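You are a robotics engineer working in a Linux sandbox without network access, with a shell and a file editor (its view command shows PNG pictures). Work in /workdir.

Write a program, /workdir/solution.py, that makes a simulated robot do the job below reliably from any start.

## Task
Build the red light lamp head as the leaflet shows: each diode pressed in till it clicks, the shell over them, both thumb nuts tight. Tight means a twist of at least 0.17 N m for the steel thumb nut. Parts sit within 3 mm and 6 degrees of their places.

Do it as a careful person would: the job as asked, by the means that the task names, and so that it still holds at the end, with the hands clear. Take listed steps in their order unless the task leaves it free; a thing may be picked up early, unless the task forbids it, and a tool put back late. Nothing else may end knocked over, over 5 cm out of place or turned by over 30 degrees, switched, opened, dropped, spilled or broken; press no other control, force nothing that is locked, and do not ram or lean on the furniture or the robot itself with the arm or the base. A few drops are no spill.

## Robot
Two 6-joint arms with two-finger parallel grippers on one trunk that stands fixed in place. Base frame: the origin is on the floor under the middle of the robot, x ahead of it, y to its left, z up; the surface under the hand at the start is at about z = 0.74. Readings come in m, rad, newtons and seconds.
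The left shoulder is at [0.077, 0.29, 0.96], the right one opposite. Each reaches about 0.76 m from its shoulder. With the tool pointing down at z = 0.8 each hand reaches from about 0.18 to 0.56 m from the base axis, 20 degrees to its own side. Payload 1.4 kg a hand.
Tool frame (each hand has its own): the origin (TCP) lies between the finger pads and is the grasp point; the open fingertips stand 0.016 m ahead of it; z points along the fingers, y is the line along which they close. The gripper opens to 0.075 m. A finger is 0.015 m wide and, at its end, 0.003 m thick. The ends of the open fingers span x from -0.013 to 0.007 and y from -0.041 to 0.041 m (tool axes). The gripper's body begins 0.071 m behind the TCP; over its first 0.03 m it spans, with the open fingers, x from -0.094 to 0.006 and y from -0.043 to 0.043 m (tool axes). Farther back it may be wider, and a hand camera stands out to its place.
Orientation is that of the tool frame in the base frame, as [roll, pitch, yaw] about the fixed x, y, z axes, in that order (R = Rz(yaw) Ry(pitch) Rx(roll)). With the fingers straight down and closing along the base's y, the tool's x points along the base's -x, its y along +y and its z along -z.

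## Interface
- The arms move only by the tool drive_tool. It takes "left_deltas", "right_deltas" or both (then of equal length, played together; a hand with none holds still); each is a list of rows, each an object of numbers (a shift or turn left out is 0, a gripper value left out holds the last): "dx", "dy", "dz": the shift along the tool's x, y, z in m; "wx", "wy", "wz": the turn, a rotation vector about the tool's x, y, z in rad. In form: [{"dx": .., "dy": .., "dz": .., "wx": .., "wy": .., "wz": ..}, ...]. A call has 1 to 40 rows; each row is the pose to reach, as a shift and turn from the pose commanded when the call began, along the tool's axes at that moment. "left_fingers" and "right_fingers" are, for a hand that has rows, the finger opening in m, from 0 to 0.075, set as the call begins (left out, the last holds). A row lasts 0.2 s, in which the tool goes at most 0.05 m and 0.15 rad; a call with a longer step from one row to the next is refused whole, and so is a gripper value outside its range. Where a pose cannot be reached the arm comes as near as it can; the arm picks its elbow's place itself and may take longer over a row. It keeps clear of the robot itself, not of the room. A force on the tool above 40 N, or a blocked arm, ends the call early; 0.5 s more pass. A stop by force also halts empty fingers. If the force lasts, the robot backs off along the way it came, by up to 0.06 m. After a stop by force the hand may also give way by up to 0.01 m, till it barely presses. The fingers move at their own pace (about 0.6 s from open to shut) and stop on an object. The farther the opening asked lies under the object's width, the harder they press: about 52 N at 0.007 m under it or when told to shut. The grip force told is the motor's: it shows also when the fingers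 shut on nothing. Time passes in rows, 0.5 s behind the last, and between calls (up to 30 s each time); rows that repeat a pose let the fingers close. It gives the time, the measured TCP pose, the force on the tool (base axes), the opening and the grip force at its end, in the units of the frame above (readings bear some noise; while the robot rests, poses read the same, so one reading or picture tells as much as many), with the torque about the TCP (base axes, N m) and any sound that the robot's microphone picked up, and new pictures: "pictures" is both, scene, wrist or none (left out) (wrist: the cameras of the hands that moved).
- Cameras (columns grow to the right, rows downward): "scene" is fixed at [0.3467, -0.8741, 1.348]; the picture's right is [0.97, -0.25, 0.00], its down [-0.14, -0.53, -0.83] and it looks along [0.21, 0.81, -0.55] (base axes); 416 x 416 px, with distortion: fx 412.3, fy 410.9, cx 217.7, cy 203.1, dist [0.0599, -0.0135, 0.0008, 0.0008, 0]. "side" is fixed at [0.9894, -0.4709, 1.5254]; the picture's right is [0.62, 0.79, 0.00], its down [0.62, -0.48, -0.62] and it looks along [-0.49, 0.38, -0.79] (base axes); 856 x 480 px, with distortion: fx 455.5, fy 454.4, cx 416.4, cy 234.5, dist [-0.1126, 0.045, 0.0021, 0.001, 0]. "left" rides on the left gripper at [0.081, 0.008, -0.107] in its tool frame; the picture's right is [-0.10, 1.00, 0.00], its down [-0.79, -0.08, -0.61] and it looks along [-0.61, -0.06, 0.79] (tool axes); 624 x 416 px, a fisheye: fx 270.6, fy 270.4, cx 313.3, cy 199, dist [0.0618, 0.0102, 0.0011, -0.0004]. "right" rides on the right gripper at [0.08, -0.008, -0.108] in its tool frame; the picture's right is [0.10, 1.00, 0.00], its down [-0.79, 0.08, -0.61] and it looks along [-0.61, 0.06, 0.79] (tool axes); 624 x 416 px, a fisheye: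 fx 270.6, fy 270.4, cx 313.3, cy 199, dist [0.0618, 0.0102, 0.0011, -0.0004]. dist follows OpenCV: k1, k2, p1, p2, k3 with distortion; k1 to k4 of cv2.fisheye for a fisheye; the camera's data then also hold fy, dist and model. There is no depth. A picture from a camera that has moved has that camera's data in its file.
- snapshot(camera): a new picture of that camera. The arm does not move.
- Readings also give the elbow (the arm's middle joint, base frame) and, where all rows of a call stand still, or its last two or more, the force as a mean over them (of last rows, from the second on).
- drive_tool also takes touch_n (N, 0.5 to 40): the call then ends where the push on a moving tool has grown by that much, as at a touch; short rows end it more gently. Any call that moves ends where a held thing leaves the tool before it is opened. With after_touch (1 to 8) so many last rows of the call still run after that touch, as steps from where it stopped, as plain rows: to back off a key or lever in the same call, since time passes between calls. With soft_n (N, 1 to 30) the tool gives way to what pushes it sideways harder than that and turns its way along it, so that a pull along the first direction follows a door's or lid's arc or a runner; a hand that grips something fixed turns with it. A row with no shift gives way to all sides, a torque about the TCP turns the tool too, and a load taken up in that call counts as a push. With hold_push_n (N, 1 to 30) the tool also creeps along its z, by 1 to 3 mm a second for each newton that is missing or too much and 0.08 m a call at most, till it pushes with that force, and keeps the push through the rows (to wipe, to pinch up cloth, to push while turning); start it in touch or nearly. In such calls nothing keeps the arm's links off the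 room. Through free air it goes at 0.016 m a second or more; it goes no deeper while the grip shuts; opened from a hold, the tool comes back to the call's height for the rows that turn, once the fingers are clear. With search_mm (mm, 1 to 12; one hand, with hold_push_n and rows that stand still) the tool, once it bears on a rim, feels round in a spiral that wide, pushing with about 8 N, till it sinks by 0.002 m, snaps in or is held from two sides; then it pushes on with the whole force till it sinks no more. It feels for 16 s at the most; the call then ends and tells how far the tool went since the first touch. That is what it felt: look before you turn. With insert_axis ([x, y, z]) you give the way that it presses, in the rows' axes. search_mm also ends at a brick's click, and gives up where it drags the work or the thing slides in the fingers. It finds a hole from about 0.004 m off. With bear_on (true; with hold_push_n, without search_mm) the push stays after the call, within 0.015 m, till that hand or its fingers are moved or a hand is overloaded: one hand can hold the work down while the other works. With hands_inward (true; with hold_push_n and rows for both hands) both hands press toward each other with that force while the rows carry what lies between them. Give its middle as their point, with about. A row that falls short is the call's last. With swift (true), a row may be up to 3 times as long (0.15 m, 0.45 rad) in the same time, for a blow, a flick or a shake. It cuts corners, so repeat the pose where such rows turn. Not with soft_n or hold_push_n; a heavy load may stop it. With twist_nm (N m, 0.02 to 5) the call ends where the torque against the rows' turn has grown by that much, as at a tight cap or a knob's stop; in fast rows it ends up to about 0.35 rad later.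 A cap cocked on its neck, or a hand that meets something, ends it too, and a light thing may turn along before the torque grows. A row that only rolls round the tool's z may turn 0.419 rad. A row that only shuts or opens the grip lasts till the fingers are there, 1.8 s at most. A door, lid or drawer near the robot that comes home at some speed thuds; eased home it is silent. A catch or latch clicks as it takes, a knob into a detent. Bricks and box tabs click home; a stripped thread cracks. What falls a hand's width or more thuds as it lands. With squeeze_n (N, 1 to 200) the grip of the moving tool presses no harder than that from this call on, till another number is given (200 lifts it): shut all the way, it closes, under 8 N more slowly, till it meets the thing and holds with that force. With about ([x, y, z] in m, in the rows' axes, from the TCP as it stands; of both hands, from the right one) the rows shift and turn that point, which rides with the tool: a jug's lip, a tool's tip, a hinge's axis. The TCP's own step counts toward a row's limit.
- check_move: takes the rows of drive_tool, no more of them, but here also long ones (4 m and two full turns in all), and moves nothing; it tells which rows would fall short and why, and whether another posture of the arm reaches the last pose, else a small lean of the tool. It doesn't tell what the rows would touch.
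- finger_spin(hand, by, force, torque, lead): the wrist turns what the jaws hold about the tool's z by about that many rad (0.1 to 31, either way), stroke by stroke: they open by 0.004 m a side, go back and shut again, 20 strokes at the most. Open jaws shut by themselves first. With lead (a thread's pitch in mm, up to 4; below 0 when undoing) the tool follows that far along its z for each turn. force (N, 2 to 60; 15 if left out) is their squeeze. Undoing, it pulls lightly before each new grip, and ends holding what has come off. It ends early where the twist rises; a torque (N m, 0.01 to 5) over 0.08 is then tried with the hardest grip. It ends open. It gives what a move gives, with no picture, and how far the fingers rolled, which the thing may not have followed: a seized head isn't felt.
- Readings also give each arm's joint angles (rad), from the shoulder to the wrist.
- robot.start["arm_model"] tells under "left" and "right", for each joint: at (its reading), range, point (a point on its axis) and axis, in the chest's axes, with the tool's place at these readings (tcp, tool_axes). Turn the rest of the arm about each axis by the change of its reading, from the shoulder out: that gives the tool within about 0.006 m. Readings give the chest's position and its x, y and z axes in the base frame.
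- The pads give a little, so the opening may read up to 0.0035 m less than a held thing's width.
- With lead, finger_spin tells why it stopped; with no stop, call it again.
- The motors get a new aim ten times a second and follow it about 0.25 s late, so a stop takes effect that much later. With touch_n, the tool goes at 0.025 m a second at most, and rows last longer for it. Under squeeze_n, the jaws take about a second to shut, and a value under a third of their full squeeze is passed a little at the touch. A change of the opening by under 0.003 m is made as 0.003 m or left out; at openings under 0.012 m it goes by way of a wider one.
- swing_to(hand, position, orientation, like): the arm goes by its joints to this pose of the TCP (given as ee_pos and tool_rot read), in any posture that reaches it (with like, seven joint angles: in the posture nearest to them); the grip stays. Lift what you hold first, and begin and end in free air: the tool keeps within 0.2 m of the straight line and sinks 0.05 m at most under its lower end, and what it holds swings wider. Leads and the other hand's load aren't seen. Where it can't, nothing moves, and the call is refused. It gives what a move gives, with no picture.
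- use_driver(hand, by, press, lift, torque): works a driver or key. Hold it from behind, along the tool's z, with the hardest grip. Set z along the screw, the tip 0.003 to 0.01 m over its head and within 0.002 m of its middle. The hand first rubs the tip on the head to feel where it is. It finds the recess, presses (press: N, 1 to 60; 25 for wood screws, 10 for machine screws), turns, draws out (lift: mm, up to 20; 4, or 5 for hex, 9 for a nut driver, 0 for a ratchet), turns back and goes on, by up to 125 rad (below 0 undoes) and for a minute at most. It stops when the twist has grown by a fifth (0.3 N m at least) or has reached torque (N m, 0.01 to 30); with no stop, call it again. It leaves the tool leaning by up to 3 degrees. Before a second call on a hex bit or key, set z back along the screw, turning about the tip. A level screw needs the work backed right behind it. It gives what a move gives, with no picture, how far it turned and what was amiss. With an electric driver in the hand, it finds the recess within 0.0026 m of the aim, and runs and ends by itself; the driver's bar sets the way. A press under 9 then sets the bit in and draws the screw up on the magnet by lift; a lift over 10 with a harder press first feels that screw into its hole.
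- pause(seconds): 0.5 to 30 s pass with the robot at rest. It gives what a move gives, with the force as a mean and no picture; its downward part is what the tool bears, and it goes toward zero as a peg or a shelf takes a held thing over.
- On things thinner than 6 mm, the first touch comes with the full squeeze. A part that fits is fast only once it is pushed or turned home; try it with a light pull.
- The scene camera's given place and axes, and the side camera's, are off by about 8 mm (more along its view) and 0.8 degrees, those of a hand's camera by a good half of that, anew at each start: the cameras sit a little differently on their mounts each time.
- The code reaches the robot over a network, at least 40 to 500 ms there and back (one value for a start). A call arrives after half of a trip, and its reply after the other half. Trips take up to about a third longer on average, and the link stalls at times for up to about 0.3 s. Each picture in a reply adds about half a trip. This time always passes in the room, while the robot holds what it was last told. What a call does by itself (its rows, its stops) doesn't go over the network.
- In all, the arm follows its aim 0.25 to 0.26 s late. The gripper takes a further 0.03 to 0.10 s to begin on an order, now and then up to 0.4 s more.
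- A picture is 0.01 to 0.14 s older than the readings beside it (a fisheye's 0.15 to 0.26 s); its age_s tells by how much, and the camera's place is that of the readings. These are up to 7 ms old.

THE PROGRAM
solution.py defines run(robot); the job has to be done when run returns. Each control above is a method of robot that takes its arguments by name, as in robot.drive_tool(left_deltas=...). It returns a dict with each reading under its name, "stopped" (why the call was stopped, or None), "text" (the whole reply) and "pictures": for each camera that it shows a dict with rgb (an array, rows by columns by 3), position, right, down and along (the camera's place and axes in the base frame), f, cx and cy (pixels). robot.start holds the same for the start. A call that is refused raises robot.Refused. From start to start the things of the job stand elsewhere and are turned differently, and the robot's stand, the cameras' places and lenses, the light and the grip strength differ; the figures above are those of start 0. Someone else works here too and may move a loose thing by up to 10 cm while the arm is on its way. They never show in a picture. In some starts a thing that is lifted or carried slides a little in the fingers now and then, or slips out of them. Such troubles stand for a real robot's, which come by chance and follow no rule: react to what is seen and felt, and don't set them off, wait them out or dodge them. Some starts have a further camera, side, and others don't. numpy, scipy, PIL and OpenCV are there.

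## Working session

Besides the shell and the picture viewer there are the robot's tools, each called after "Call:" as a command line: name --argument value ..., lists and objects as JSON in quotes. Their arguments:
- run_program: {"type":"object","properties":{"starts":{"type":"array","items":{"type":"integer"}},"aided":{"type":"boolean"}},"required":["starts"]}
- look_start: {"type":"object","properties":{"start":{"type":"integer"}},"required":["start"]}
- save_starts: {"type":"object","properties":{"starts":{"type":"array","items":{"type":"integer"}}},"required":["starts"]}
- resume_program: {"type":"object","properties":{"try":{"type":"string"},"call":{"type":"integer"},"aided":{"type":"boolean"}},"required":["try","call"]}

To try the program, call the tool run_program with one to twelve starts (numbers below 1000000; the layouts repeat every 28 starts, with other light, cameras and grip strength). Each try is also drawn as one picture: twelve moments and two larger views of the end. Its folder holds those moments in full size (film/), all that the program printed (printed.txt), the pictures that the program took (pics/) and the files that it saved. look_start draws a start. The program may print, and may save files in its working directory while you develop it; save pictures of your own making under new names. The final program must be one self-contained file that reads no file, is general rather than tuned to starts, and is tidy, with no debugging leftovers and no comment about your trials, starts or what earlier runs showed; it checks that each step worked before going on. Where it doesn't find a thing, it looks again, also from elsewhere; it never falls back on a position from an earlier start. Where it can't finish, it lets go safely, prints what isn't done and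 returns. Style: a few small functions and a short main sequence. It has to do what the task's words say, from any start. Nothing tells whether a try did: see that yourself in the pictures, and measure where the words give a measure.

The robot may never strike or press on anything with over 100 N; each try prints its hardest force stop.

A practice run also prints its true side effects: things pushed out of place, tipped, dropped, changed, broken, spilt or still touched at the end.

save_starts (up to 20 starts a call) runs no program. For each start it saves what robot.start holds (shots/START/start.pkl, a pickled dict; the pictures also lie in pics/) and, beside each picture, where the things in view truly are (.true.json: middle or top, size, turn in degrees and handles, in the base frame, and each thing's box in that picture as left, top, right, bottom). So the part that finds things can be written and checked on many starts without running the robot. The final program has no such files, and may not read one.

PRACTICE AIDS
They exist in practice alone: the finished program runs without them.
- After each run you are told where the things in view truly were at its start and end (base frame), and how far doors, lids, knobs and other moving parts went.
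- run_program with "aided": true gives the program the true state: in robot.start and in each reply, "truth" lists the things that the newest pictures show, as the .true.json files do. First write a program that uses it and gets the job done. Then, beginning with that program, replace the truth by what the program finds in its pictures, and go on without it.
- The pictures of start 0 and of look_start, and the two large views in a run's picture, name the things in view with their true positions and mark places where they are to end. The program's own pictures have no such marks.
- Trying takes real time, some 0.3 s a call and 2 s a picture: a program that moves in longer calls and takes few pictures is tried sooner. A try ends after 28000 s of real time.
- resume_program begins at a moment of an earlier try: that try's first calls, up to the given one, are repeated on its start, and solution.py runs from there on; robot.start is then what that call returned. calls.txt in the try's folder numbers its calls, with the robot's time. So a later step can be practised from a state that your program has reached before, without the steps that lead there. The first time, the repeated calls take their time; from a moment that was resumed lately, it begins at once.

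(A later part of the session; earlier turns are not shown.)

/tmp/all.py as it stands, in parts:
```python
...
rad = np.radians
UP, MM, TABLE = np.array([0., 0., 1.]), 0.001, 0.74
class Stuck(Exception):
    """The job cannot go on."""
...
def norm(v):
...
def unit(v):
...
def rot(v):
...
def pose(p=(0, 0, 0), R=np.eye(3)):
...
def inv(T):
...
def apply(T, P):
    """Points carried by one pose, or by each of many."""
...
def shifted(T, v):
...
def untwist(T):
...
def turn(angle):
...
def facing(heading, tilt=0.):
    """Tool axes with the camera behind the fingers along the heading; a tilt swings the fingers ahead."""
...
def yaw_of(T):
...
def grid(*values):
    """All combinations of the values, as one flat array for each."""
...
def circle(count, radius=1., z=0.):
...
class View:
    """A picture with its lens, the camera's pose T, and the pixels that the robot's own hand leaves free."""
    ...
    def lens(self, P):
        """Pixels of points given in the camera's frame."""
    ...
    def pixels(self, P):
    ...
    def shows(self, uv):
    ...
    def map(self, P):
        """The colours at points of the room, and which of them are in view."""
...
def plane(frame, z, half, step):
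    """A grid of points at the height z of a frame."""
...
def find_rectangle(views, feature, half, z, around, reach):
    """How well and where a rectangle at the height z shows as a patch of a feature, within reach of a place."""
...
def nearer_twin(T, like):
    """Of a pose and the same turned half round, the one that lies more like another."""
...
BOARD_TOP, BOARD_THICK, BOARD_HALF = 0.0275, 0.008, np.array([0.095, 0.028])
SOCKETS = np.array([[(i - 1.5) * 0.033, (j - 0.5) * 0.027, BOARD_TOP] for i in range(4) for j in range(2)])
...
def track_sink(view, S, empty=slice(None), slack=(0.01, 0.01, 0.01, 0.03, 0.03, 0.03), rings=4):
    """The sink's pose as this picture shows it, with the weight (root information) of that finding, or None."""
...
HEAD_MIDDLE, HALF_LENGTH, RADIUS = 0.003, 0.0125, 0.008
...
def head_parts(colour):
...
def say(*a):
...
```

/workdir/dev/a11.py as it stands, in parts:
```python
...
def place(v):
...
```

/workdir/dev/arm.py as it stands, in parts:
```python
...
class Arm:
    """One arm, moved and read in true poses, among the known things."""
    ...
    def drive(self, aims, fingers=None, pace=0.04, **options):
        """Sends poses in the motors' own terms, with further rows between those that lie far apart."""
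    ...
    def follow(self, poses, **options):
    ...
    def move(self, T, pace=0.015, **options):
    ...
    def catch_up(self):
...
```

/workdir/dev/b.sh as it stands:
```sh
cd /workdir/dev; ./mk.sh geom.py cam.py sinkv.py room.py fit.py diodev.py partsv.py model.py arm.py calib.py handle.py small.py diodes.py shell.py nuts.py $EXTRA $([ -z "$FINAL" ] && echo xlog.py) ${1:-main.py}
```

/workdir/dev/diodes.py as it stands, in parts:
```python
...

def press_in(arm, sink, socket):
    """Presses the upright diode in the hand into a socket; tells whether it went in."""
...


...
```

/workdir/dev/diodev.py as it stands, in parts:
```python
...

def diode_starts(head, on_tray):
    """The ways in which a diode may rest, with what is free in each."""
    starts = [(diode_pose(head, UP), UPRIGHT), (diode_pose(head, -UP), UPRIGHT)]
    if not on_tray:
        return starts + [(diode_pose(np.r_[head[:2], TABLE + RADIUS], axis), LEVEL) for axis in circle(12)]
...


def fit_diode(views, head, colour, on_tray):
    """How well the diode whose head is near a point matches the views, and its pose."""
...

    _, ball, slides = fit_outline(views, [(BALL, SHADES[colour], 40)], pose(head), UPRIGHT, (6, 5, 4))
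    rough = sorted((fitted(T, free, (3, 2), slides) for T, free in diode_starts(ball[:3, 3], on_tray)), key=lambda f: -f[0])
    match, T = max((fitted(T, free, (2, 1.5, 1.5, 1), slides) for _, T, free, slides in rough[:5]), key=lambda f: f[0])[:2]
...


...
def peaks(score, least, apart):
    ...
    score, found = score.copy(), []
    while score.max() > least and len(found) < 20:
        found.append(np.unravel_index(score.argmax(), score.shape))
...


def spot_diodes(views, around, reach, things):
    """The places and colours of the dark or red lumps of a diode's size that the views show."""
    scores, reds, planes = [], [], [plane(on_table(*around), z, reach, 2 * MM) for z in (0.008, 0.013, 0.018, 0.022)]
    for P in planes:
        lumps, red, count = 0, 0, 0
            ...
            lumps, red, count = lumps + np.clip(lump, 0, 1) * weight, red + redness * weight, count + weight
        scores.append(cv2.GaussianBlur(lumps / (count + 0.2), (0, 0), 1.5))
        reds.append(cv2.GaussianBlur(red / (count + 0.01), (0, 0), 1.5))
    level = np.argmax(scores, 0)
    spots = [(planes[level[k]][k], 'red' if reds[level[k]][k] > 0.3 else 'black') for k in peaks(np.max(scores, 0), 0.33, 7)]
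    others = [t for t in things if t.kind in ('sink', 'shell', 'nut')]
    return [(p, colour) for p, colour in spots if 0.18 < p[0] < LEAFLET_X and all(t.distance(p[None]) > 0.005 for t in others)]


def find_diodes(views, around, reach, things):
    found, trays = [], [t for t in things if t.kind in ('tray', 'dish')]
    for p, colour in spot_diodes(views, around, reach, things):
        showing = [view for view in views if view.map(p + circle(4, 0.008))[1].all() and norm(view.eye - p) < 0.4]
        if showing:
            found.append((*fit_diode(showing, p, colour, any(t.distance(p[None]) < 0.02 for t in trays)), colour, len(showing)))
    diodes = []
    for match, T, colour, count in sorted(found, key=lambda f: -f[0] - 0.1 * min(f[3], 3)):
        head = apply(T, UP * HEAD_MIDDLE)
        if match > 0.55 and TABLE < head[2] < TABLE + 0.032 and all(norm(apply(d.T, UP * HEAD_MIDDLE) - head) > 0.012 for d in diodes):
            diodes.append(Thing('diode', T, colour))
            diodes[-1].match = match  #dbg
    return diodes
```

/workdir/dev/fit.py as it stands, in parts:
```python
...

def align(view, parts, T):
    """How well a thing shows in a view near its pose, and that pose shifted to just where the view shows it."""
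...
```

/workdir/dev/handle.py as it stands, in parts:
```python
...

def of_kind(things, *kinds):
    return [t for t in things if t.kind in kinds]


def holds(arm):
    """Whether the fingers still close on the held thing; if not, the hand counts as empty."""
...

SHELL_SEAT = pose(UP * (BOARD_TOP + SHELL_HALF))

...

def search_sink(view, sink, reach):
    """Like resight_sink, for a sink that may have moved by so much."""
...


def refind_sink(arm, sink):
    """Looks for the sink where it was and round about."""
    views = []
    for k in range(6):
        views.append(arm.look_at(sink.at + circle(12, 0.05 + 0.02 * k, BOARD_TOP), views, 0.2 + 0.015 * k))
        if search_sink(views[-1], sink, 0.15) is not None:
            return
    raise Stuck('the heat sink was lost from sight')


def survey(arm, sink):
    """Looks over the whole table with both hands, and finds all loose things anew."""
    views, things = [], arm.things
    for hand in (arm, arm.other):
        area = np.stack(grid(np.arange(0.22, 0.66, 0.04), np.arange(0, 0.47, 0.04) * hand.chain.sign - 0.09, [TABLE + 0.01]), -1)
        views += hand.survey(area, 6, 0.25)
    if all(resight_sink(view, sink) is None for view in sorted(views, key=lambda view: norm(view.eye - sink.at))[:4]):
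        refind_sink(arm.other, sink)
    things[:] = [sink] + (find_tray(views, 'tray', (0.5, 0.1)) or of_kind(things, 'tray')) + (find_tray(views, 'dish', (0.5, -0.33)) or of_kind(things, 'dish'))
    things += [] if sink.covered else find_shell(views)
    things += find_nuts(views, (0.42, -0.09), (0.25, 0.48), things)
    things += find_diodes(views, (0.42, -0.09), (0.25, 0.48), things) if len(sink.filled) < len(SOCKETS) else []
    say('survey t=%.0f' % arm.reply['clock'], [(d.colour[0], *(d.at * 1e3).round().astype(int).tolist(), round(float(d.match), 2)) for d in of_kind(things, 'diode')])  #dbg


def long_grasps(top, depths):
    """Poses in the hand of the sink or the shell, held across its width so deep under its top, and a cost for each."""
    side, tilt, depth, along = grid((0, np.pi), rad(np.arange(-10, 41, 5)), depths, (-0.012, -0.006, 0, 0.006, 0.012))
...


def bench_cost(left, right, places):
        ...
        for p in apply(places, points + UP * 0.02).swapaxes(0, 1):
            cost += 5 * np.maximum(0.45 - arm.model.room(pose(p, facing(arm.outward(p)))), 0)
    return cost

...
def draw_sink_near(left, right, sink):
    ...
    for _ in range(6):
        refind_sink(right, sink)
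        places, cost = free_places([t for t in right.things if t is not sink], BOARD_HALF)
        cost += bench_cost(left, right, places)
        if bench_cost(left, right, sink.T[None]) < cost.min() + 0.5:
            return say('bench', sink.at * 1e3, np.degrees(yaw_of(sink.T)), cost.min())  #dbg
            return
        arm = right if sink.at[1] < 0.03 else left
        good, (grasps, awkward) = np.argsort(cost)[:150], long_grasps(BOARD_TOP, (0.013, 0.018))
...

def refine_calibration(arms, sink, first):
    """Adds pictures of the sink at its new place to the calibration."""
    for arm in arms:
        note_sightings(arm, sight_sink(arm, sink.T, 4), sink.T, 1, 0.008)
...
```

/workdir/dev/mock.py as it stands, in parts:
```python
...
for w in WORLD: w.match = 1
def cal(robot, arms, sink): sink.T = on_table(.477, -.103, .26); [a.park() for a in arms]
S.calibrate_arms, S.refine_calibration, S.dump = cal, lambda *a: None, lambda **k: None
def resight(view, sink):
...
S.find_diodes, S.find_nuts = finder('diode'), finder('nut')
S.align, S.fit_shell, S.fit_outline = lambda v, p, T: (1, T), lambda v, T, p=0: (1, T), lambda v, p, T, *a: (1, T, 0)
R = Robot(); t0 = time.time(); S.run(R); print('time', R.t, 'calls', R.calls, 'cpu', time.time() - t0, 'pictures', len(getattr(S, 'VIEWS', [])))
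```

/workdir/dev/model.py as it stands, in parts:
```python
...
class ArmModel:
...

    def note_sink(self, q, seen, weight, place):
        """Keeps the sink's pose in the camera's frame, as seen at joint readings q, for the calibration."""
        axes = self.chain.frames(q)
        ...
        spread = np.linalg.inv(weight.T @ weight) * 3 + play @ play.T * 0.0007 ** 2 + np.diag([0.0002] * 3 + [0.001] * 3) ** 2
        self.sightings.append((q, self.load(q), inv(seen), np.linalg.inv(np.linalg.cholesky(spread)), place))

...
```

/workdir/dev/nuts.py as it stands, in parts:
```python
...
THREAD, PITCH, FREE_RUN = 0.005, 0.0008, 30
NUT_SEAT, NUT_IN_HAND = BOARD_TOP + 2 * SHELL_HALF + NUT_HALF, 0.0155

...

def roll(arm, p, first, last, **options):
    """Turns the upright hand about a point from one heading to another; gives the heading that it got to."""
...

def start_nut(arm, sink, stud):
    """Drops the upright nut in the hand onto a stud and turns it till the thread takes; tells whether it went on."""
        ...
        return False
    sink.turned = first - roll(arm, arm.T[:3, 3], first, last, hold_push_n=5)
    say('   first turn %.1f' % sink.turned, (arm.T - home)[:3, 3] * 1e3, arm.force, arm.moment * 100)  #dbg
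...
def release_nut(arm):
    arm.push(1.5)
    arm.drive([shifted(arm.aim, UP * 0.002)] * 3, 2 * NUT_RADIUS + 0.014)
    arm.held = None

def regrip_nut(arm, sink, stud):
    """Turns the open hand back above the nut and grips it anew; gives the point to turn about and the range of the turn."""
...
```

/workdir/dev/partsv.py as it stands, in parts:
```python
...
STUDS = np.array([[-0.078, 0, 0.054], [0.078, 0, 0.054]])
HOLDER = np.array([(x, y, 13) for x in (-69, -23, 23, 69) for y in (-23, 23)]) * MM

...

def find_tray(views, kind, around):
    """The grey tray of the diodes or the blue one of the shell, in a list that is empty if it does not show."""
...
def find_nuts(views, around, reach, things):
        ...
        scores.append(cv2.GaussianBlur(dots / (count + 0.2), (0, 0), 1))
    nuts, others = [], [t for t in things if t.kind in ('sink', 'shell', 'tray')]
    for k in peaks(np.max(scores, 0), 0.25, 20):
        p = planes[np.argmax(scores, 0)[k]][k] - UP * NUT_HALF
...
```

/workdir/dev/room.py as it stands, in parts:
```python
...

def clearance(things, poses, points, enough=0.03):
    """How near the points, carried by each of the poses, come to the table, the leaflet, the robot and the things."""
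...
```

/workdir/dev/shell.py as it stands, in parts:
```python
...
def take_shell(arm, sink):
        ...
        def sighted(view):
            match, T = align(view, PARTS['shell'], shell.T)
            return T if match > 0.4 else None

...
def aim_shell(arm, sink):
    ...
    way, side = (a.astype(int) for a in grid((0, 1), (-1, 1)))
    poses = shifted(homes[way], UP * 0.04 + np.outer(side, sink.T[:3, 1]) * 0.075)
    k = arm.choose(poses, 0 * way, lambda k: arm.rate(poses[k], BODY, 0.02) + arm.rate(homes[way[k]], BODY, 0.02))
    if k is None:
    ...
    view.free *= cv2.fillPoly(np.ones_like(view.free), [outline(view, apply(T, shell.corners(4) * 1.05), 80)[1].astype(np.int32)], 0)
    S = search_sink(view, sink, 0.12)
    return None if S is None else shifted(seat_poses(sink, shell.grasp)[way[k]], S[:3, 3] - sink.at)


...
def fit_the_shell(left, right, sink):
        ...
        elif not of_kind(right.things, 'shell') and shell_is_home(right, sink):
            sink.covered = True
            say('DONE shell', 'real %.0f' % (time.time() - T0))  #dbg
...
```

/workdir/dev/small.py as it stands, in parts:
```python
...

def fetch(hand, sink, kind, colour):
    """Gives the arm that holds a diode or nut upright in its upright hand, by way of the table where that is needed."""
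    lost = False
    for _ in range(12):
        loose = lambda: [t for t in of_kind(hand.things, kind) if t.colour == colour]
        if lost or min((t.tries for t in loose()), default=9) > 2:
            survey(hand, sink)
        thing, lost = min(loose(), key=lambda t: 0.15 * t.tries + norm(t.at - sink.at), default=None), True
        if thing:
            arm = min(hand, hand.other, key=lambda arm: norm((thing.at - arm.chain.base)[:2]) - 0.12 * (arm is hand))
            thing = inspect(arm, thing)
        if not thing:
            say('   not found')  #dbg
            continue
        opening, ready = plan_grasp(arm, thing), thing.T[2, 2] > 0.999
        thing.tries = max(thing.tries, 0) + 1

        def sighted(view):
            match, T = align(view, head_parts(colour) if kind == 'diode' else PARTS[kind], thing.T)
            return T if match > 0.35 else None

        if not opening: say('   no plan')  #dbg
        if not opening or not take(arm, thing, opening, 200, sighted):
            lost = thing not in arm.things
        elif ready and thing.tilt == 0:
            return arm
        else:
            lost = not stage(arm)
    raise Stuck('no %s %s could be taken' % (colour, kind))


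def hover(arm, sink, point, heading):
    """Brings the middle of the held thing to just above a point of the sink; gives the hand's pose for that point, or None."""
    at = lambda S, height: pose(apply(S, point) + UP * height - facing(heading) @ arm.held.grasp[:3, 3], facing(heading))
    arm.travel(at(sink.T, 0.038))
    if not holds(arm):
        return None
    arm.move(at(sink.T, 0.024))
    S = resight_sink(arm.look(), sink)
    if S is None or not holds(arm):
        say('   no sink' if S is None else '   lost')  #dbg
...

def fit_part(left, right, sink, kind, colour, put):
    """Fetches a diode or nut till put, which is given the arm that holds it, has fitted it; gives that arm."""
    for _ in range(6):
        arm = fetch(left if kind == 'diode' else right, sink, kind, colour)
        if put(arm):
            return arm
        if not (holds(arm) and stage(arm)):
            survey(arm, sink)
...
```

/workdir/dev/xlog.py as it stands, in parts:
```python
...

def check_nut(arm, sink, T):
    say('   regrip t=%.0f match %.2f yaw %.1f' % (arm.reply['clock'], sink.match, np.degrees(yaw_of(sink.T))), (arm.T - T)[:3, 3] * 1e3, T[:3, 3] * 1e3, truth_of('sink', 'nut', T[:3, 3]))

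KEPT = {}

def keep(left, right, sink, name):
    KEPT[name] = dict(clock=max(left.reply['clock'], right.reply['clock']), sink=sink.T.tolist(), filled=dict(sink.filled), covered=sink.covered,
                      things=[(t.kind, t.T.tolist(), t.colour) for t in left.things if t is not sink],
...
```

```bash
cd /workdir/dev && mkdir -p old/v5 && cp *.py old/v5/ && python3 - <<'EOF'
import re
def sub(f, a, b, n=1):
    s = open(f).read()
    assert a in s, (f, a)
    open(f, 'w').write(s.replace(a, b) if n == 0 else s.replace(a, b, n))

# fit.py
s = open('fit.py').read()
s = s[:s.index('def align(')] + '''def align(view, parts, T, free=np.zeros(6)):
    """How well a thing shows in a view near its pose, and that pose shifted to just where the view shows it."""
    match, T, slides = fit_outline([view], parts, T, free, (4, 3, 2, 1.5))
    steps = np.diag([1, 1, 0.6]) * MM
    return match, shifted(T, np.linalg.lstsq((view.pixels(T[:3, 3] + steps) - view.pixels(T[:3, 3])).T, slides[0], rcond=None)[0] @ steps)


def track(view, parts, T):
    """Like align, for a large thing that may have slid and turned on the table."""
    return align(view, parts, fit_outline([view], parts, T, ON_TABLE, (10, 7, 5))[1], LEVEL)
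'''
open('fit.py', 'w').write(s)

# diodev.py
sub('diodev.py', 'len(found) < 20', 'len(found) < 40')
sub('diodev.py', 'def diode_starts(head, on_tray):', 'def diode_starts(head, uneven):')
sub('diodev.py', 'if not on_tray:', 'if not uneven:')
sub('diodev.py', 'def fit_diode(views, head, colour, on_tray):', 'def fit_diode(views, head, colour, uneven):')
sub('diodev.py', 'diode_starts(ball[:3, 3], on_tray)', 'diode_starts(ball[:3, 3], uneven)')
sub('diodev.py', '''    scores, reds, planes = [], [], [plane(on_table(*around), z, reach, 2 * MM) for z in (0.008, 0.013, 0.018, 0.022)]
''', '''    scores, reds, planes = [], [], [plane(on_table(*around), z, reach, 2 * MM) for z in (0.008, 0.013, 0.018, 0.022, 0.036, 0.042)]
''')
sub('diodev.py', '''        scores.append(cv2.GaussianBlur(lumps / (count + 0.2), (0, 0), 1.5))
''', '''        scores.append(cv2.GaussianBlur(lumps / (count + 0.2), (0, 0), 1.5) * can_rest(P, things))
''')
sub('diodev.py', '''def spot_diodes(''', '''def can_rest(P, things):
    """Whether the head of a diode at rest can be at these points: low over the table, or on the sink's board."""
    sink = of_kind(things, 'sink')[0]
    on_board = (abs(apply(inv(sink.T), P)[..., :2]) < BOARD_HALF + 0.003).all(-1)
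    return abs(P[..., 2] - TABLE - 0.016 - 0.024 * on_board) < 0.016


def spot_diodes(''')
sub('diodev.py', "others = [t for t in things if t.kind in ('sink', 'shell', 'nut')]", "others = of_kind(things, 'sink', 'shell', 'nut')")
s = open('diodev.py').read()
s = s[:s.index('def find_diodes(')] + '''def find_diodes(views, around, reach, things):
    """The loose diodes that the views show within reach of a place."""
    found, rests = [], of_kind(things, 'tray', 'dish', 'sink')
    for p, colour in spot_diodes(views, around, reach, things):
        showing = [view for view in views if view.map(p + circle(4, 0.008))[1].all() and norm(view.eye - p) < 0.4]
        if showing:
            found.append((*fit_diode(showing, p, colour, any(t.distance(p[None]) < 0.02 for t in rests)), colour, len(showing)))
    diodes = []
    for match, T, colour, count in sorted(found, key=lambda f: -f[0] - 0.1 * min(f[3], 3)):
        head = apply(T, UP * HEAD_MIDDLE)
        if match > 0.55 and can_rest(head, things) and all(t.distance(head[None]) > 0.004 for t in diodes + of_kind(things, 'sink')):
            diodes.append(Thing('diode', T, colour))
            diodes[-1].match = match  #dbg
    return diodes
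'''
open('diodev.py', 'w').write(s)

# room.py
sub('room.py', '''def clearance(things''', '''def of_kind(things, *kinds):
    return [t for t in things if t.kind in kinds]


def clearance(things''')
sub('handle.py', '''def of_kind(things, *kinds):
    return [t for t in things if t.kind in kinds]


''', '')
sub('partsv.py', "[t for t in things if t.kind in ('sink', 'shell', 'tray')]", "of_kind(things, 'sink', 'shell', 'tray')")
sub('partsv.py', "peaks(np.max(scores, 0), 0.25, 20)", "peaks(np.max(scores, 0), 0.25, 20)")
sub('partsv.py', '''def find_tray(''', '''class Sink(Thing):
    """The heat sink with what has been fitted to it, and the places where it stood for the calibration."""

    def __init__(self):
        super().__init__('sink', on_table(0.45, -0.1))
        board = np.stack(grid(*np.outer(BOARD_HALF, [-1, 1]), [BOARD_TOP, BOARD_TOP - BOARD_THICK]), -1)
        self.parts = [(board, lambda rgb: rgb[..., 1] - rgb[..., 0], 60)]
        self.filled, self.covered, self.tight, self.places = [], False, 0, []

    def add_diode(self, socket, colour):
        self.filled.append(socket)
        self.parts.append((HEAD + SEATS[socket], SHADES[colour], 14))
        self.solids.append((*SEATS[socket, :2] / MM, 8, 8, 8, 0, 45.5, 0))

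    def add_shell(self):
        self.covered, self.parts = True, [(apply(SHELL_SEAT, points), shade, count) for points, shade, count in PARTS['lamp']]
        self.solids.append((0, 0, 95, 28, 0, 0, 41.5, 0))

    def add_nut(self, stud):
        self.tight += 1
        self.solids.append((*stud[:2] / MM, 12.3, 12.3, 12.3, 0, 55.5, 0))


def find_tray(''')
sub('partsv.py', '''HOLDER = ''', '''SEATS, SHELL_SEAT = SOCKETS + UP * 0.0055, pose(UP * (BOARD_TOP + SHELL_HALF))
HOLDER = ''')
EOF
cat > calib.py <<'EOF'
from arm import *

# ---------------------------------------------------------------- step 1: find the heat sink, and calibrate on it

def spot_sink(robot, arms, sink):
    """Finds the sink's rough place in whichever cameras show it; tells whether any did."""
    for arm in arms:
        arm.park()
    views = [View(robot.snapshot(camera=name)['pictures'][name]) for name in robot.start['pictures'] if name in ('scene', 'side')]
    found = [find_rectangle([view], green, BOARD_HALF, BOARD_TOP, (0.45, -0.1), (0.2, 0.3)) for view in views + [arm.look() for arm in arms]]
    found = [S for score, S in sorted(found, key=lambda f: -f[0]) if score > 0.45]
    sink.T = min(found, key=lambda S: sum(norm(S[:3, 3] - other[:3, 3]) for other in found), default=sink.T)
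    return bool(found)


def calibration_poses(arm, S, count):
    """Poses as unlike as may be from which the hand's camera sees the sink; none if the arm has to stretch for them."""
    heading, tilt, roll = (np.random.uniform(-1, 1, (20000, 3)) * [3.1, 0.9, 0.25]).T
    T = pose(S[:3, 3] + np.random.uniform([-0.22, -0.2, 0.095], [0.2, 0.2, 0.17], (20000, 3)),
             facing(heading, tilt) @ rot(np.outer(roll, [1, 0, 0])))
    camera, q = T @ arm.model.nominal_mount, arm.chain.solve(T)[0]
    hand, seen = apply(T, np.r_[BODY, [[0, 0, 0]]]), apply(inv(camera), apply(S, SOCKETS))
    good = (arm.model.room(T) > 0.1) & (q[:, 2] > 1) & (hand[..., 2].min(1) > TABLE + 0.09) & (hand[..., 0].max(1) < 0.6) \
        & (norm(seen).max(1) < 0.32) & (abs(arm.model.lens.lens(seen) - [312, 95]) < [170, 70]).all((1, 2)) \
        & (unit(camera[:, :3, 3] - S[:3, 3])[:, 2] > 0.45)
    good[good] = clearance([], T[good], hand_points(OPEN)) > 0.025
    found, chosen = q[good], [arm.q]
    arm.good = found  #dbg
    for _ in range(count * (len(found) > 100)):
        chosen.append(found[norm((found[:, None] - chosen) * [2, 2, 1.5, 1, 1, 0.6]).min(1).argmax()])
    return [arm.chain.fk(q) for q in sorted(chosen[1:], key=lambda q: q[5])]


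def sight_sink(arm, S):
    """Pictures of the sink for the calibration; the first set also shows where the fingers are."""
    views = []
    for T in calibration_poses(arm, S, 5 if arm.model.sightings else 9):
        arm.travel(T, fingers=OPEN)
        views.append(arm.look())
    if views and not arm.model.sightings:
        arm.model.fingers = find_fingers(views, arm.model.nominal_mount, arm.opening)
    return views


def sightings_in(views, model, places, within):
    """What the views show of the sink near the last of its places."""
    S, sightings = places[-1], []
    for view in views:
        view.T = model.tool(view.q) @ model.mount()
        rough = find_rectangle([view], green, BOARD_HALF, BOARD_TOP, S[:2, 3], (0.04, 0.04))[1] if within > 0.02 else S
        found = track_sink(view, nearer_twin(rough, S))
        if found and norm(found[0][:3, 3] - S[:3, 3]) < within and norm(untwist(inv(S) @ found[0])[3:]) < 5 * within:
            sightings.append(model.sighting(view.q, inv(view.T) @ found[0], found[1], len(places) - 1))
    return sightings


def calibrate_arms(arms, sink, find):
    """Learns from many pictures of the sink, which find locates, how the hands that reach it and their cameras truly stand."""
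    models = [arm.model for arm in arms]
    before = [(model.x, model.sightings) for model in models]
    for _ in range(4):
        if not find():
            continue
        views, places = [sight_sink(arm, sink.T) for arm in arms], sink.places + [sink.T]
        for within in (0.07, 0.012, 0.004):
            new = [sightings_in(own, model, places, within) for own, model in zip(views, models)]
            for model, (_, earlier), added in zip(models, before, new):
                model.sightings = earlier + added
            places = calibrate(models, places)
        say('cal t=%.0f' % arms[0].reply['clock'], [(len(a.good), len(v), len(n), round(float(a.model.misses(a.model.x, places).std()), 2)) for a, v, n in zip(arms, views, new)], places[-1][:2, 3] * 1e3, np.degrees(yaw_of(places[-1])))  #dbg
        if any(new) and all(len(added) >= 0.6 * len(own) and model.misses(model.x, places).std() < 1.6 for model, own, added in zip(models, views, new)):
            sink.T, sink.places = places[-1], places
            return
        for model, state in zip(models, before):
            model.x, model.sightings = state
    raise Stuck('the heat sink was not found')
EOF
python3 - <<'EOF'
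def sub(f, a, b, n=1):
    s = open(f).read()
    assert a in s, (f, a)
    open(f, 'w').write(s.replace(a, b, n))
import os; os.chdir('/workdir/dev')
sub('model.py', '''    def note_sink(self, q, seen, weight, place):
        """Keeps the sink's pose in the camera's frame, as seen at joint readings q, for the calibration."""''', '''    def sighting(self, q, seen, weight, place):
        """What the calibration needs of the sink's pose in the camera's frame, as seen at joint readings q."""''')
sub('model.py', "self.sightings.append((q, self.load(q), inv(seen), np.linalg.inv(np.linalg.cholesky(spread)), place))", "return q, self.load(q), inv(seen), np.linalg.inv(np.linalg.cholesky(spread)), place")
EOF
cat > a19.py <<'EOF'
import builtins; builtins.say=print; builtins.trace=lambda *a:0
import pickle, json, glob
from calib import *
np.set_printoptions(precision=0, suppress=True, linewidth=200)
class R: pass
for s in list(range(28))+[-1]:
    r=R(); r.start=pickle.load(open('/workdir/shots/%d/start.pkl'%max(s,0),'rb'))
    t=[t for f in glob.glob('/workdir/shots/%d/pics/*.true.json'%max(s,0)) for t in json.load(open(f))['things'] if 'sink' in t['name']][0]
    S=on_table(*t['centre'][:2],rad(t['yaw'])) if s>=0 else on_table(.31,-.05,rad(40))
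    out=[]
    for side in ('left','right'):
        a=Arm(r,side,[]); P=calibration_poses(a,S,9); out.append((len(a.good), np.degrees(np.ptp(a.good,axis=0)) if len(a.good) else 0))
    print(s,S[:2,3]*1e3,*out)
EOF
python3 a19.py
```

```text
0 [ 477. -133.] (136, array([ 47.,  39.,  61.,  75.,  95., 219.])) (457, array([ 78.,  62.,  86., 101., 100., 223.]))
1 [ 516. -133.] (74, array([ 36.,  27.,  46.,  67.,  84., 177.])) (340, array([ 71.,  59.,  82.,  96., 101., 223.]))
2 [468. -46.] (258, array([ 60.,  46.,  75.,  95., 102., 221.])) (330, array([ 73.,  56.,  90., 101.,  99., 223.]))
3 [465. -46.] (246, array([ 59.,  46.,  77.,  96.,  97., 220.])) (370, array([ 72.,  58.,  86.,  98., 101., 224.]))
4 [ 467. -141.] (151, array([ 52.,  35.,  64.,  77.,  90., 208.])) (466, array([ 80.,  64.,  90., 102.,  99., 222.]))
5 [ 471. -247.] (22, array([ 25.,  22.,  34.,  54.,  59., 223.])) (538, array([ 85.,  70.,  98., 101., 101., 223.]))
6 [ 551. -134.] (39, array([ 33.,  15.,  32.,  57.,  78., 217.])) (255, array([ 56.,  47.,  79.,  96.,  98., 223.]))
7 [422.   2.] (339, array([ 71.,  62.,  85., 103., 100., 223.])) (353, array([ 69.,  59.,  83.,  98.,  98., 223.]))
8 [ 464. -146.] (106, array([ 48.,  35.,  55.,  73.,  90., 221.])) (500, array([ 83.,  70.,  94., 103.,  99., 224.]))
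9 [ 422. -123.] (175, array([ 49.,  40.,  68.,  91.,  95., 220.])) (449, array([ 81.,  74.,  98., 105., 100., 223.]))
10 [ 524. -130.] (80, array([ 42.,  25.,  43.,  63.,  85., 217.])) (321, array([ 67.,  56.,  80.,  99., 101., 223.]))
11 [ 421. -107.] (210, array([ 51.,  44.,  71.,  94.,  97., 221.])) (428, array([ 83.,  71.,  93.,  93., 100., 223.]))
12 [ 461. -187.] (62, array([ 37.,  28.,  49.,  66.,  84., 210.])) (439, array([ 82.,  74.,  92.,  99., 100., 222.]))
13 [ 485. -193.] (70, array([ 46.,  28.,  46.,  64.,  91., 218.])) (482, array([ 75.,  69.,  95.,  97., 100., 224.]))
14 [547. -59.] (109, array([ 51.,  33.,  56.,  76.,  95., 220.])) (192, array([ 60.,  52.,  72.,  88.,  92., 223.]))
15 [492. -32.] (256, array([ 60.,  43.,  67.,  92.,  98., 224.])) (271, array([ 65.,  54.,  84.,  97.,  99., 223.]))
16 [ 455. -106.] (178, array([ 53.,  39.,  61.,  81.,  96., 222.])) (384, array([ 80.,  70.,  98., 101., 101., 221.]))
17 [463. -47.] (226, array([ 58.,  51.,  72.,  92.,  97., 222.])) (435, array([ 69.,  57.,  79.,  98., 101., 223.]))
18 [ 466. -136.] (159, array([ 51.,  36.,  57.,  77.,  92., 219.])) (480, array([ 79.,  68.,  93., 105., 100., 224.]))
19 [479.  30.] (328, array([ 71.,  51.,  83., 100.,  99., 224.])) (258, array([ 58.,  52.,  73.,  91., 100., 223.]))
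20 [507.  45.] (290, array([ 67.,  47.,  79.,  98.,  98., 223.])) (194, array([ 58.,  38.,  63.,  86.,  94., 222.]))
21 [445. -42.] (273, array([ 61.,  47.,  77.,  97.,  97., 221.])) (354, array([ 71.,  60.,  92.,  98., 103., 223.]))
22 [ 436. -124.] (145, array([ 52.,  40.,  61.,  83.,  84., 220.])) (500, array([ 85.,  67.,  96., 101., 102., 223.]))
23 [498. -77.] (172, array([ 54.,  40.,  61.,  87., 100., 222.])) (324, array([ 70.,  57.,  87., 101.,  99., 223.]))
24 [ 474. -106.] (154, array([ 54.,  42.,  63.,  83.,  94., 217.])) (454, array([ 75.,  62.,  90., 102., 100., 224.]))
25 [ 492. -127.] (134, array([ 49.,  38.,  53.,  72.,  91., 217.])) (404, array([ 76.,  61.,  86.,  98., 102., 224.]))
26 [462. -98.] (185, array([ 55.,  37.,  67.,  94.,  90., 220.])) (443, array([ 83.,  66.,  91., 101., 102., 224.]))
27 [ 484. -160.] (86, array([ 46.,  27.,  47.,  67.,  92., 220.])) (385, array([ 79.,  65.,  94.,  99.,  96., 224.]))
-1 [310. -50.] (274, array([ 60.,  67.,  86.,  94.,  78., 219.])) (425, array([ 79.,  77.,  91.,  80.,  91., 224.]))
```

```bash
cd /workdir/dev && sed -i 's/(len(found) > 100)/(len(found) > 120)/' calib.py && python3 - <<'EOF'
def sub(f, a, b, n=1):
    s = open(f).read()
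    assert a in s, (f, a)
    open(f, 'w').write(s.replace(a, b, n))
def between(f, a, b, new):
    s = open(f).read()
    i = s.index(a); j = s.index(b, i) if b else len(s)
    open(f, 'w').write(s[:i] + new + s[j:])

between('handle.py', 'SHELL_SEAT = pose', 'def search_sink', '''def nearer_arm(arm, p, favour):
    """Of the calibrated arms the one that stands nearer to a point; this one wins unless it is farther by the favour."""
    return min(arm, arm.other, key=lambda a: norm((p - a.chain.base)[:2]) - favour * (a is arm) + (not a.model.sightings))


def resight_sink(view, sink):
    """Brings the sink's place up to date, and gives its pose just as this view shows it, or None."""
    empty = [k for k in range(len(SOCKETS)) if k not in sink.filled]
    found = empty and track_sink(view, sink.T, empty, (0.01, 0.01, 0.002, 0.004, 0.004, 0.05), 0)
    match, T = (1, found[0]) if found else track(view, sink.parts, sink.T)
    sink.match = match  #dbg
    if match > 0.48:
        sink.T = on_table(*T[:2, 3], yaw_of(T))
        return pose(T[:3, 3], sink.T[:3, :3])


''')
between('handle.py', 'def refind_sink', 'def long_grasps', '''def refind_sink(arm, sink):
    """Looks for the sink where it was and round about, till it shows."""
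    views = []
    for k in range(6):
        views.append(arm.look_at(sink.at + circle(12, 0.05 + 0.02 * k, BOARD_TOP), views, 0.2 + 0.015 * k))
        if search_sink(views[-1], sink, 0.15) is not None:
            return True
        say('   sink not seen %.2f' % sink.match)  #dbg
    raise Stuck('the heat sink was lost from sight')


def survey(arm, sink, alone=False):
    """Looks over the whole table with both hands, or over its middle with this one alone, and finds all loose things anew."""
    views, things = [], arm.things
    for hand in [arm] if alone else [arm, arm.other]:
        across = np.arange(-0.3, 0.21, 0.04) if alone else np.arange(0, 0.47, 0.04) * hand.chain.sign - 0.09
        views += hand.survey(np.stack(grid(np.arange(0.22, 0.66, 0.04), across, [TABLE + 0.01]), -1), 6, 0.25)
    if all(resight_sink(view, sink) is None for view in sorted(views, key=lambda view: norm(view.eye - sink.at))[:4]):
        refind_sink(nearer_arm(hand, sink.at, 0.1), sink)
    things[:] = [sink] + (find_tray(views, 'tray', (0.5, 0.1)) or of_kind(things, 'tray')) + (find_tray(views, 'dish', (0.5, -0.33)) or of_kind(things, 'dish'))
    things += [] if sink.covered else find_shell(views)
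    things += find_nuts(views, (0.42, -0.09), (0.25, 0.48), things)
    things += find_diodes(views, (0.42, -0.09), (0.25, 0.48), things) if len(sink.filled) < len(SOCKETS) else []
    say('survey t=%.0f' % hand.reply['clock'], [(d.colour[0], *(d.at * 1e3).round().astype(int).tolist(), round(float(d.match), 2)) for d in of_kind(things, 'diode')])  #dbg


''')
sub('handle.py', '''facing(arm.outward(p)))), 0)
    return cost''', '''facing(arm.outward(p)))), 0) + 30 * np.maximum(BEAM_X + 0.085 - p[:, 0], 0)
    return cost''')
sub('handle.py', '''        refind_sink(right, sink)
        places, cost''', '''        refind_sink(nearer_arm(right, sink.at, 0.1), sink)
        places, cost''')
sub('handle.py', '''            return say('bench', sink.at * 1e3, np.degrees(yaw_of(sink.T)), cost.min())  #dbg
''', '''            say('bench', sink.at * 1e3, np.degrees(yaw_of(sink.T)), cost.min())  #dbg
''')
sub('handle.py', "arm = right if sink.at[1] < 0.03 else left", "arm = nearer_arm(right, sink.at, 0.03)")
between('handle.py', '\n\ndef refine_calibration', None, '''

def prepare(robot, left, right, sink):
    """Calibrates the arms, draws the sink near and finds the parts."""
    TAG[0] = 'cal'  #dbg
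    calibrate_arms((left, right), sink, lambda: spot_sink(robot, (left, right), sink))
    TAG[0] = 'sink'  #dbg
    survey(nearer_arm(right, sink.at, 0.03), sink, alone=True)
    draw_sink_near(left, right, sink)
    TAG[0] = 'recal'  #dbg
    calibrate_arms((right, left), sink, lambda: refind_sink(nearer_arm(right, sink.at, 0.1), sink))
    TAG[0] = 'survey'  #dbg
    survey(left, sink)
''')

between('small.py', 'def fetch(', 'def fit_part', '''def fetch(hand, sink, kind, colour):
    """Gives the arm that holds a diode or nut upright in its upright hand, by way of the table where that is needed."""
    lost, missed = False, []
    loose = lambda: [t for t in of_kind(hand.things, kind) if t.colour == colour]
    for _ in range(20):
        if lost or min((t.tries for t in loose()), default=9) > 2:
            survey(hand, sink)
        sought = min(loose(), key=lambda t: 0.15 * t.tries + norm(t.at - sink.at) + 0.3 * sum(norm(t.at - p) < 0.015 for p in missed), default=None)
        if not sought:
            continue
        arm = nearer_arm(hand, sought.at, 0.12)
        thing = inspect(arm, sought)
        if not thing:
            say('   not found', sought.at * 1e3)  #dbg
            missed.append(sought.at)
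            lost = len(missed) % 3 == 0
            continue
        ready = thing.T[2, 2] > 0.999 and (thing.tries < 0 or norm(thing.at - sink.at) < 0.2)
        opening, thing.tries = plan_grasp(arm, thing), max(thing.tries, 0) + 1

        def sighted(view):
            match, T = align(view, head_parts(colour) if kind == 'diode' else PARTS[kind], thing.T)
            return T if match > 0.35 else None

        if not opening: say('   no plan')  #dbg
        if not opening or not take(arm, thing, opening, 200, sighted):
            lost = thing not in arm.things
        elif ready and thing.tilt == 0:
            return arm
        else:
            lost = not stage(arm)
    raise Stuck('no %s %s could be taken' % (colour, kind))


def hover(arm, sink, point, heading):
    """Brings the held thing's middle, or else the fingertips, to just above a point of the sink.

    Gives the hand's pose for that point, or None if the sink is not there or the thing was lost.
    """
    held = holds(arm)
    end = arm.held.grasp[:3, 3] if held else UP * TIP
    at = lambda S, height: pose(apply(S, point) + UP * height - facing(heading) @ end, facing(heading))
    arm.travel(at(sink.T, 0.038))
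    if holds(arm) != held:
        return None
    arm.move(at(sink.T, 0.024))
    S = resight_sink(arm.look(), sink)
    if S is None or holds(arm) != held:
        say('   no sink %.2f' % sink.match if S is None else '   lost')  #dbg
        return None
    arm.move(at(S, 0.012), pace=0.005)
    arm.settle(at(S, 0.012), 0.0005, 3)
    if held: check_hover(arm, sink, point, at(S, 0.012))  #dbg
    return at(S, 0) if holds(arm) == held else None


''')
sub('small.py', '''has fitted it; gives that arm."""''', '''has fitted it."""''')
sub('small.py', '''        if put(arm):
            return arm
''', '''        if put(arm):
            return
''')

between('diodes.py', 'def press_in', None, '''def work_heading(arm, sink, socket):
    """The heading in which the upright hand best reaches a socket between the seated diodes."""
    turns = rad(np.arange(0, 360, 15))
    poses = pose(apply(sink.T, SEATS[socket]) + UP * 0.015, facing(yaw_of(sink.T) + turns))
    cost = 0.5 * abs(np.cos(turns)) + 4 * np.maximum(0.6 - arm.model.room(poses), 0)
    k = arm.choose(poses, cost, lambda k: arm.rate(poses[k], BODY, 0.02) + arm.rate(poses[k], finger_points(0.024), 0.003))
    if k is None:
        raise Stuck('the hand cannot reach a socket where the heat sink stands')
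    return yaw_of(sink.T) + turns[k]


def press_home(arm, sink, socket, colour):
    """Presses with the shut fingertips on a diode that has not clicked, if it shows in its socket; tells whether it is home."""
    views, clicks = arm.survey(apply(sink.T, SEATS[socket]) + circle(5, 0.012), 2, 0.15), arm.clicks
    search_sink(views[-1], sink, 0.12)
    seat = apply(sink.T, SEATS[socket])
    match, T = fit_diode(views, seat + UP * HEAD_MIDDLE, colour, True)
    say('   no click: match %.2f' % match, (T[:3, 3] - seat) * 1e3, T[:3, 2] * 57, truth_of('sink', 'diode', seat))  #dbg
    if match < 0.45 or norm(T[:2, 3] - seat[:2]) > 0.004 or T[2, 2] < 0.9:
        return False
    arm.grip(0)
    for _ in range(3):
        home = hover(arm, sink, SEATS[socket] + UP * HALF_LENGTH, work_heading(arm, sink, socket))
        if home is None:
            refind_sink(arm, sink)
            arm.grip(0)
            continue
        arm.push(30)
        above = arm.T[2, 3] - home[2, 3]
        say('   poked', (arm.T - home)[:3, 3] * 1e3, 'F', arm.force)  #dbg
        arm.push(1.5)
        arm.rise(0.03)
        if arm.clicks > clicks or above < 0:
            return True
    raise Stuck('a %s diode did not click' % colour)


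def press_in(arm, sink, socket):
    """Presses the upright diode in the hand into a socket; tells whether it went in."""
    colour, clicks = arm.held.colour, arm.clicks
    home = hover(arm, sink, SEATS[socket], work_heading(arm, sink, socket))
    if home is None:
        return False
    arm.push(28, search_mm=4)
    say('   pressed', (arm.T - home)[:3, 3] * 1e3, 'F', arm.force)  #dbg
    on_rim = arm.T[2, 3] - home[2, 3] > 0.004
    if arm.clicks == clicks:
        arm.push(30)
        say('   pressed again', (arm.T - home)[:3, 3] * 1e3, 'F', arm.force)  #dbg
    arm.push(1.5)
    if arm.clicks == clicks and on_rim:
        arm.rise(0.03)
        return False
    let_go(arm, 0.024)
    return arm.clicks > clicks or press_home(arm, sink, socket, colour)


def fit_diodes(left, right, sink):
    for colour, sockets in PATTERN.items():
        for socket in sockets:
            TAG[0] = 'd%d' % socket  #dbg
            fit_part(left, right, sink, 'diode', colour, lambda arm: press_in(arm, sink, socket))
            sink.add_diode(socket, colour)
            say('DONE', socket, 'real %.0f' % (time.time() - T0))  #dbg
''')

sub('shell.py', '''            match, T = align(view, PARTS['shell'], shell.T)
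            return T if match > 0.4 else None''', '''            match, T = track(view, PARTS['shell'], shell.T)
            say('   shell last look %.2f' % match)  #dbg
            return T if match > 0.45 else None''')
sub('shell.py', '''np.outer(side, sink.T[:3, 1]) * 0.075)
    k = arm.choose(poses, 0 * way, lambda k: arm.rate(poses[k], BODY, 0.02) + arm.rate(homes[way[k]], BODY, 0.02))''', '''np.outer(side, sink.T[:3, 1]) * 0.09)
    points = np.r_[BODY, apply(shell.grasp, shell.corners(4))]
    k = arm.choose(poses, 0 * way, lambda k: arm.rate(poses[k], points, 0.015) + arm.rate(homes[way[k]], BODY, 0.02))''')
sub('shell.py', "sink.covered = True", "sink.add_shell()")
sub('shell.py', '''    S = search_sink(view, sink, 0.12)
''', '''    S = search_sink(view, sink, 0.12)
    say('   sink beside %.2f' % sink.match)  #dbg
''')

between('nuts.py', 'def roll(', 'def start_nut', '''def heading_near(arm, like):
    """The upright hand's heading, within half a turn of a given one."""
    return like + np.angle(np.exp(1j * (yaw_of(arm.T) + np.pi - like)))


def roll(arm, p, first, last, **options):
    """Turns the upright hand about a point from one heading to another; gives how far it got clockwise."""
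    arm.follow(pose(p, facing(np.r_[np.linspace(first, last, int(abs(last - first) / 0.13) + 2)[1:], last])), **options)
    return first - heading_near(arm, (first + last) / 2)


''')
sub('nuts.py', "sink.turned = first - roll(arm, arm.T[:3, 3], first, last, hold_push_n=5)", "sink.turned = roll(arm, arm.T[:3, 3], first, last, hold_push_n=5)")
sub('nuts.py', "arm.drive([shifted(arm.aim, UP * 0.002)] * 3, 2 * NUT_RADIUS + 0.014)", "arm.drive([shifted(arm.aim, UP * 0.002)] * 3, NUT_OPENING)")
sub('nuts.py', "NUT_SEAT, NUT_IN_HAND = BOARD_TOP + 2 * SHELL_HALF + NUT_HALF, 0.0155", "NUT_SEAT, NUT_IN_HAND, NUT_OPENING = BOARD_TOP + 2 * SHELL_HALF + NUT_HALF, 0.0155, 2 * NUT_RADIUS + 0.014")
between('nuts.py', 'def regrip_nut', None, '''def turn_back(arm, sink, grip):
    """Turns the open hand back above a point of the lamp; gives that point as a picture shows it, and the range of the turn."""
    arm.rise(0.012)
    arm.catch_up()
    for _ in range(4):
        first, last = roll_range(arm, sink, apply(sink.T, grip))
        roll(arm, apply(sink.T, grip) + UP * 0.014, heading_near(arm, (first + last) / 2), first)
        arm.catch_up()
        S = search_sink(arm.look(), sink, 0.12)
        if S is not None:
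            return apply(S, grip), first, last
        say('   no lamp %.2f' % sink.match)  #dbg
        arm.rise(0.03)
        refind_sink(arm, sink)
        first, last = roll_range(arm, sink, apply(sink.T, grip))
        arm.travel(pose(apply(sink.T, grip) + UP * 0.03, facing(first)), fingers=NUT_OPENING)
    return apply(sink.T, grip), first, last


def grip_nut(arm, T):
    """Lowers the open hand to a pose and shuts it; tells whether it holds a nut."""
    arm.follow([pose(np.r_[T[:2, 3], arm.T[2, 3]], T[:3, :3]), shifted(T, UP * 0.012), T, T], pace=0.005)
    arm.settle(T, tries=2)
    arm.grip(0)
    return abs(arm.opening + 0.0012 - 2 * NUT_RADIUS) < 0.003


def dragged(sink, before):
    """Whether the lamp has been turned along with a nut since it stood at a pose."""
    return yaw_of(inv(before) @ sink.T) < -0.08


def twist_home(arm, sink, p, heading, last):
    """Bears down on the gripped nut and turns it by small steps, as long as the lamp is seen to stay put."""
    before = sink.T
    arm.push(27)
    while heading - 0.3 > last:
        turned = roll(arm, np.r_[p[:2], arm.T[2, 3]], heading, heading - 0.3, hold_push_n=27)
        sink.turned, heading, stopped = sink.turned + turned, heading - turned, arm.reply['stopped']
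        seen = resight_sink(arm.look(), sink)
        say('   step %.2f turned %.1f along %.1f match %.2f' % (turned, sink.turned, -np.degrees(yaw_of(inv(before) @ sink.T)), sink.match), (arm.T[:3, 3] - p) * 1e3, arm.force, 'Mz %.2f' % arm.moment[2], 'open %.1f' % (arm.opening * 1e3), truth_of('sink', 'nut', p))  #dbg
        if seen is None or stopped or dragged(sink, before):
            break


def tighten(arm, sink, stud):
    """Turns a started nut stroke by stroke; tells whether it got tight.

    It is tight once it drags the lamp along under the hand's load: that takes about twice the twist asked for.
    """
    loaded, misses = None, 0
    for _ in range(70):
        height = NUT_SEAT + NUT_IN_HAND + max(THREAD - sink.turned * PITCH / (2 * np.pi), 0)
        p, first, last = turn_back(arm, sink, stud * [1, 1, 0] + UP * height)
        say('   regrip t=%.0f match %.2f yaw %.1f' % (arm.reply['clock'], sink.match, np.degrees(yaw_of(sink.T))), p * 1e3, truth_of('sink', 'nut', p))  #dbg
        tight = loaded is not None and dragged(sink, loaded)
        if tight or misses > 2 or sink.turned > 2.5 * FREE_RUN:
            arm.rise(0.03)
            return tight
        if not grip_nut(arm, pose(p, facing(first))):
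            say('   bad grip', arm.opening)  #dbg
            misses += 1
        elif sink.turned < FREE_RUN - 1:
            sink.turned += roll(arm, p, first, max(last, first + sink.turned - FREE_RUN), hold_push_n=4)
            say('   stroke to %.1f' % sink.turned, (arm.T[:3, 3] - p) * 1e3, arm.force, 'Mz %.2f' % arm.moment[2])  #dbg
        else:
            loaded = sink.T
            twist_home(arm, sink, p, first, last)
        release_nut(arm)
    raise Stuck('a nut did not get tight')


def fit_nuts(left, right, sink):
    for stud in STUDS:
        TAG[0] = 'nut%d' % (stud[0] > 0)  #dbg
        draw_sink_near(left, right, sink)
        fit_part(left, right, sink, 'nut', 'steel', lambda arm: start_nut(arm, sink, stud) and tighten(arm, sink, stud))
        sink.add_nut(stud)
        say('DONE nut', 'real %.0f' % (time.time() - T0))  #dbg
''')
EOF
cat > main.py <<'EOF'
from nuts import *

# ---------------------------------------------------------------- the job

def withdraw(arm):
    """Lowers whatever the hand still holds till it rests, lets go, and takes the hand clear."""
    if holds(arm):
        arm.move(shifted(arm.T, UP * (TABLE + TIP - arm.T[2, 3])), pace=0.004, touch_n=3)
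        let_go(arm, arm.held.width + 0.016)
    if not arm.parked:
        arm.rise(0.03)
        arm.park()


def run(robot):
    np.random.seed(0)
    sink = Sink()
    things = [sink]
    left, right = Arm(robot, 'left', things), Arm(robot, 'right', things)
    left.other, right.other = right, left
    try:
        prepare(robot, left, right, sink)
        fit_diodes(left, right, sink)
        keep(left, right, sink, 'diodes')  #dbg
        fit_the_shell(left, right, sink)
        keep(left, right, sink, 'shell')  #dbg
        fit_nuts(left, right, sink)
    except (Stuck, robot.Refused) as reason:
        print('Not done: %s. Still to fit: %d diodes, %d shell, %d nuts.' % (reason, len(SOCKETS) - len(sink.filled), not sink.covered, len(STUDS) - sink.tight))
    finally:  #dbg
        dump(S=sink.T, models=(left.model.x, right.model.x), kept=KEPT)  #dbg
    withdraw(left)
    withdraw(right)
EOF
python3 - <<'EOF'
import os; os.chdir('/workdir/dev')
s=open('xlog.py').read()
i=s.index('def check_nut'); j=s.index('KEPT = {}')
s=s[:i]+s[j:]
s=s.replace('filled=dict(sink.filled)','filled=list(sink.filled)')
open('xlog.py','w').write(s)
s=open('mock.py').read()
s=s.replace("def cal(robot, arms, sink): sink.T = on_table(.477, -.103, .26); [a.park() for a in arms]\nS.calibrate_arms, S.refine_calibration, S.dump = cal, lambda *a: None, lambda **k: None",
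"def cal(arms, sink, find):\n    if not sink.places: sink.T = on_table(.477, -.103, .26); sink.places = [1]\n    for a in arms: a.park(); a.model.sightings = [1]\nS.calibrate_arms, S.dump = cal, lambda **k: None")
s=s.replace("S.align, S.fit_shell","S.track = lambda v, p, T: (1, T)\nS.align, S.fit_shell")
open('mock.py','w').write(s)
EOF
./b.sh && python3 mock.py && tail -30 /tmp/mock/notes.txt | cut -c1-200
```

```text
built 1824
time 1362.2999999999945 calls 587 cpu 19.82695174217224 pictures 205
   [t=1326.5 nut1] ['']
   regrip t=1326 match 1.00 yaw 54.2 [346.1  22.9 804.2] []
   [t=1328.4 nut1] ['']
   [t=1329.7 nut1] ['']
   [t=1331.8 nut1] ['']
   [t=1333.3 nut1] ['']
   step 0.30 turned 38.1 along 0.0 match 1.00 [ 0.5 -0.4  0.2] [0 0 0] Mz 0.00 open 23.4 []
   [t=1334.8 nut1] ['']
   step 0.30 turned 38.4 along 0.0 match 1.00 [-0.6  0.5  0.4] [0 0 0] Mz 0.00 open 23.4 []
   [t=1336.3 nut1] ['']
   step 0.30 turned 38.7 along 0.0 match 1.00 [-0.6  0.5  0.5] [0 0 0] Mz 0.00 open 23.4 []
   [t=1337.8 nut1] ['']
   step 0.30 turned 39.0 along 0.0 match 1.00 [-0.5  0.5  0.7] [0 0 0] Mz 0.00 open 23.4 []
   [t=1339.3 nut1] ['']
   step 0.30 turned 39.3 along 0.0 match 1.00 [-0.5  0.5  0.8] [0 0 0] Mz 0.00 open 23.4 []
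   [t=1340.8 nut1] ['']
   step 0.30 turned 39.6 along 0.0 match 1.00 [-0.5  0.4  1. ] [0 0 0] Mz 0.00 open 23.4 []
   [t=1342.3 nut1] ['']
   step 0.30 turned 39.9 along 0.0 match 1.00 [-0.5  0.4  1.1] [0 0 0] Mz 0.00 open 23.4 []
   [t=1343.8 nut1] ['']
   step 0.30 turned 39.9 along 5.7 match 1.00 [-0.6  0.3  1. ] [0 0 0] Mz 0.00 open 23.4 []
   [t=1345.9 nut1] ['']
   [t=1347.2 nut1] ['']
   [t=1348.5 nut1] ['']
   [t=1353.2 nut1] ['']
   regrip t=1353 match 1.00 yaw 48.4 [352.2  18.  804. ] []
   [t=1354.9 nut1] ['']
DONE nut real 20
   [t=1356.6 nut1] ['']
   [t=1362.3 nut1] ['']
```

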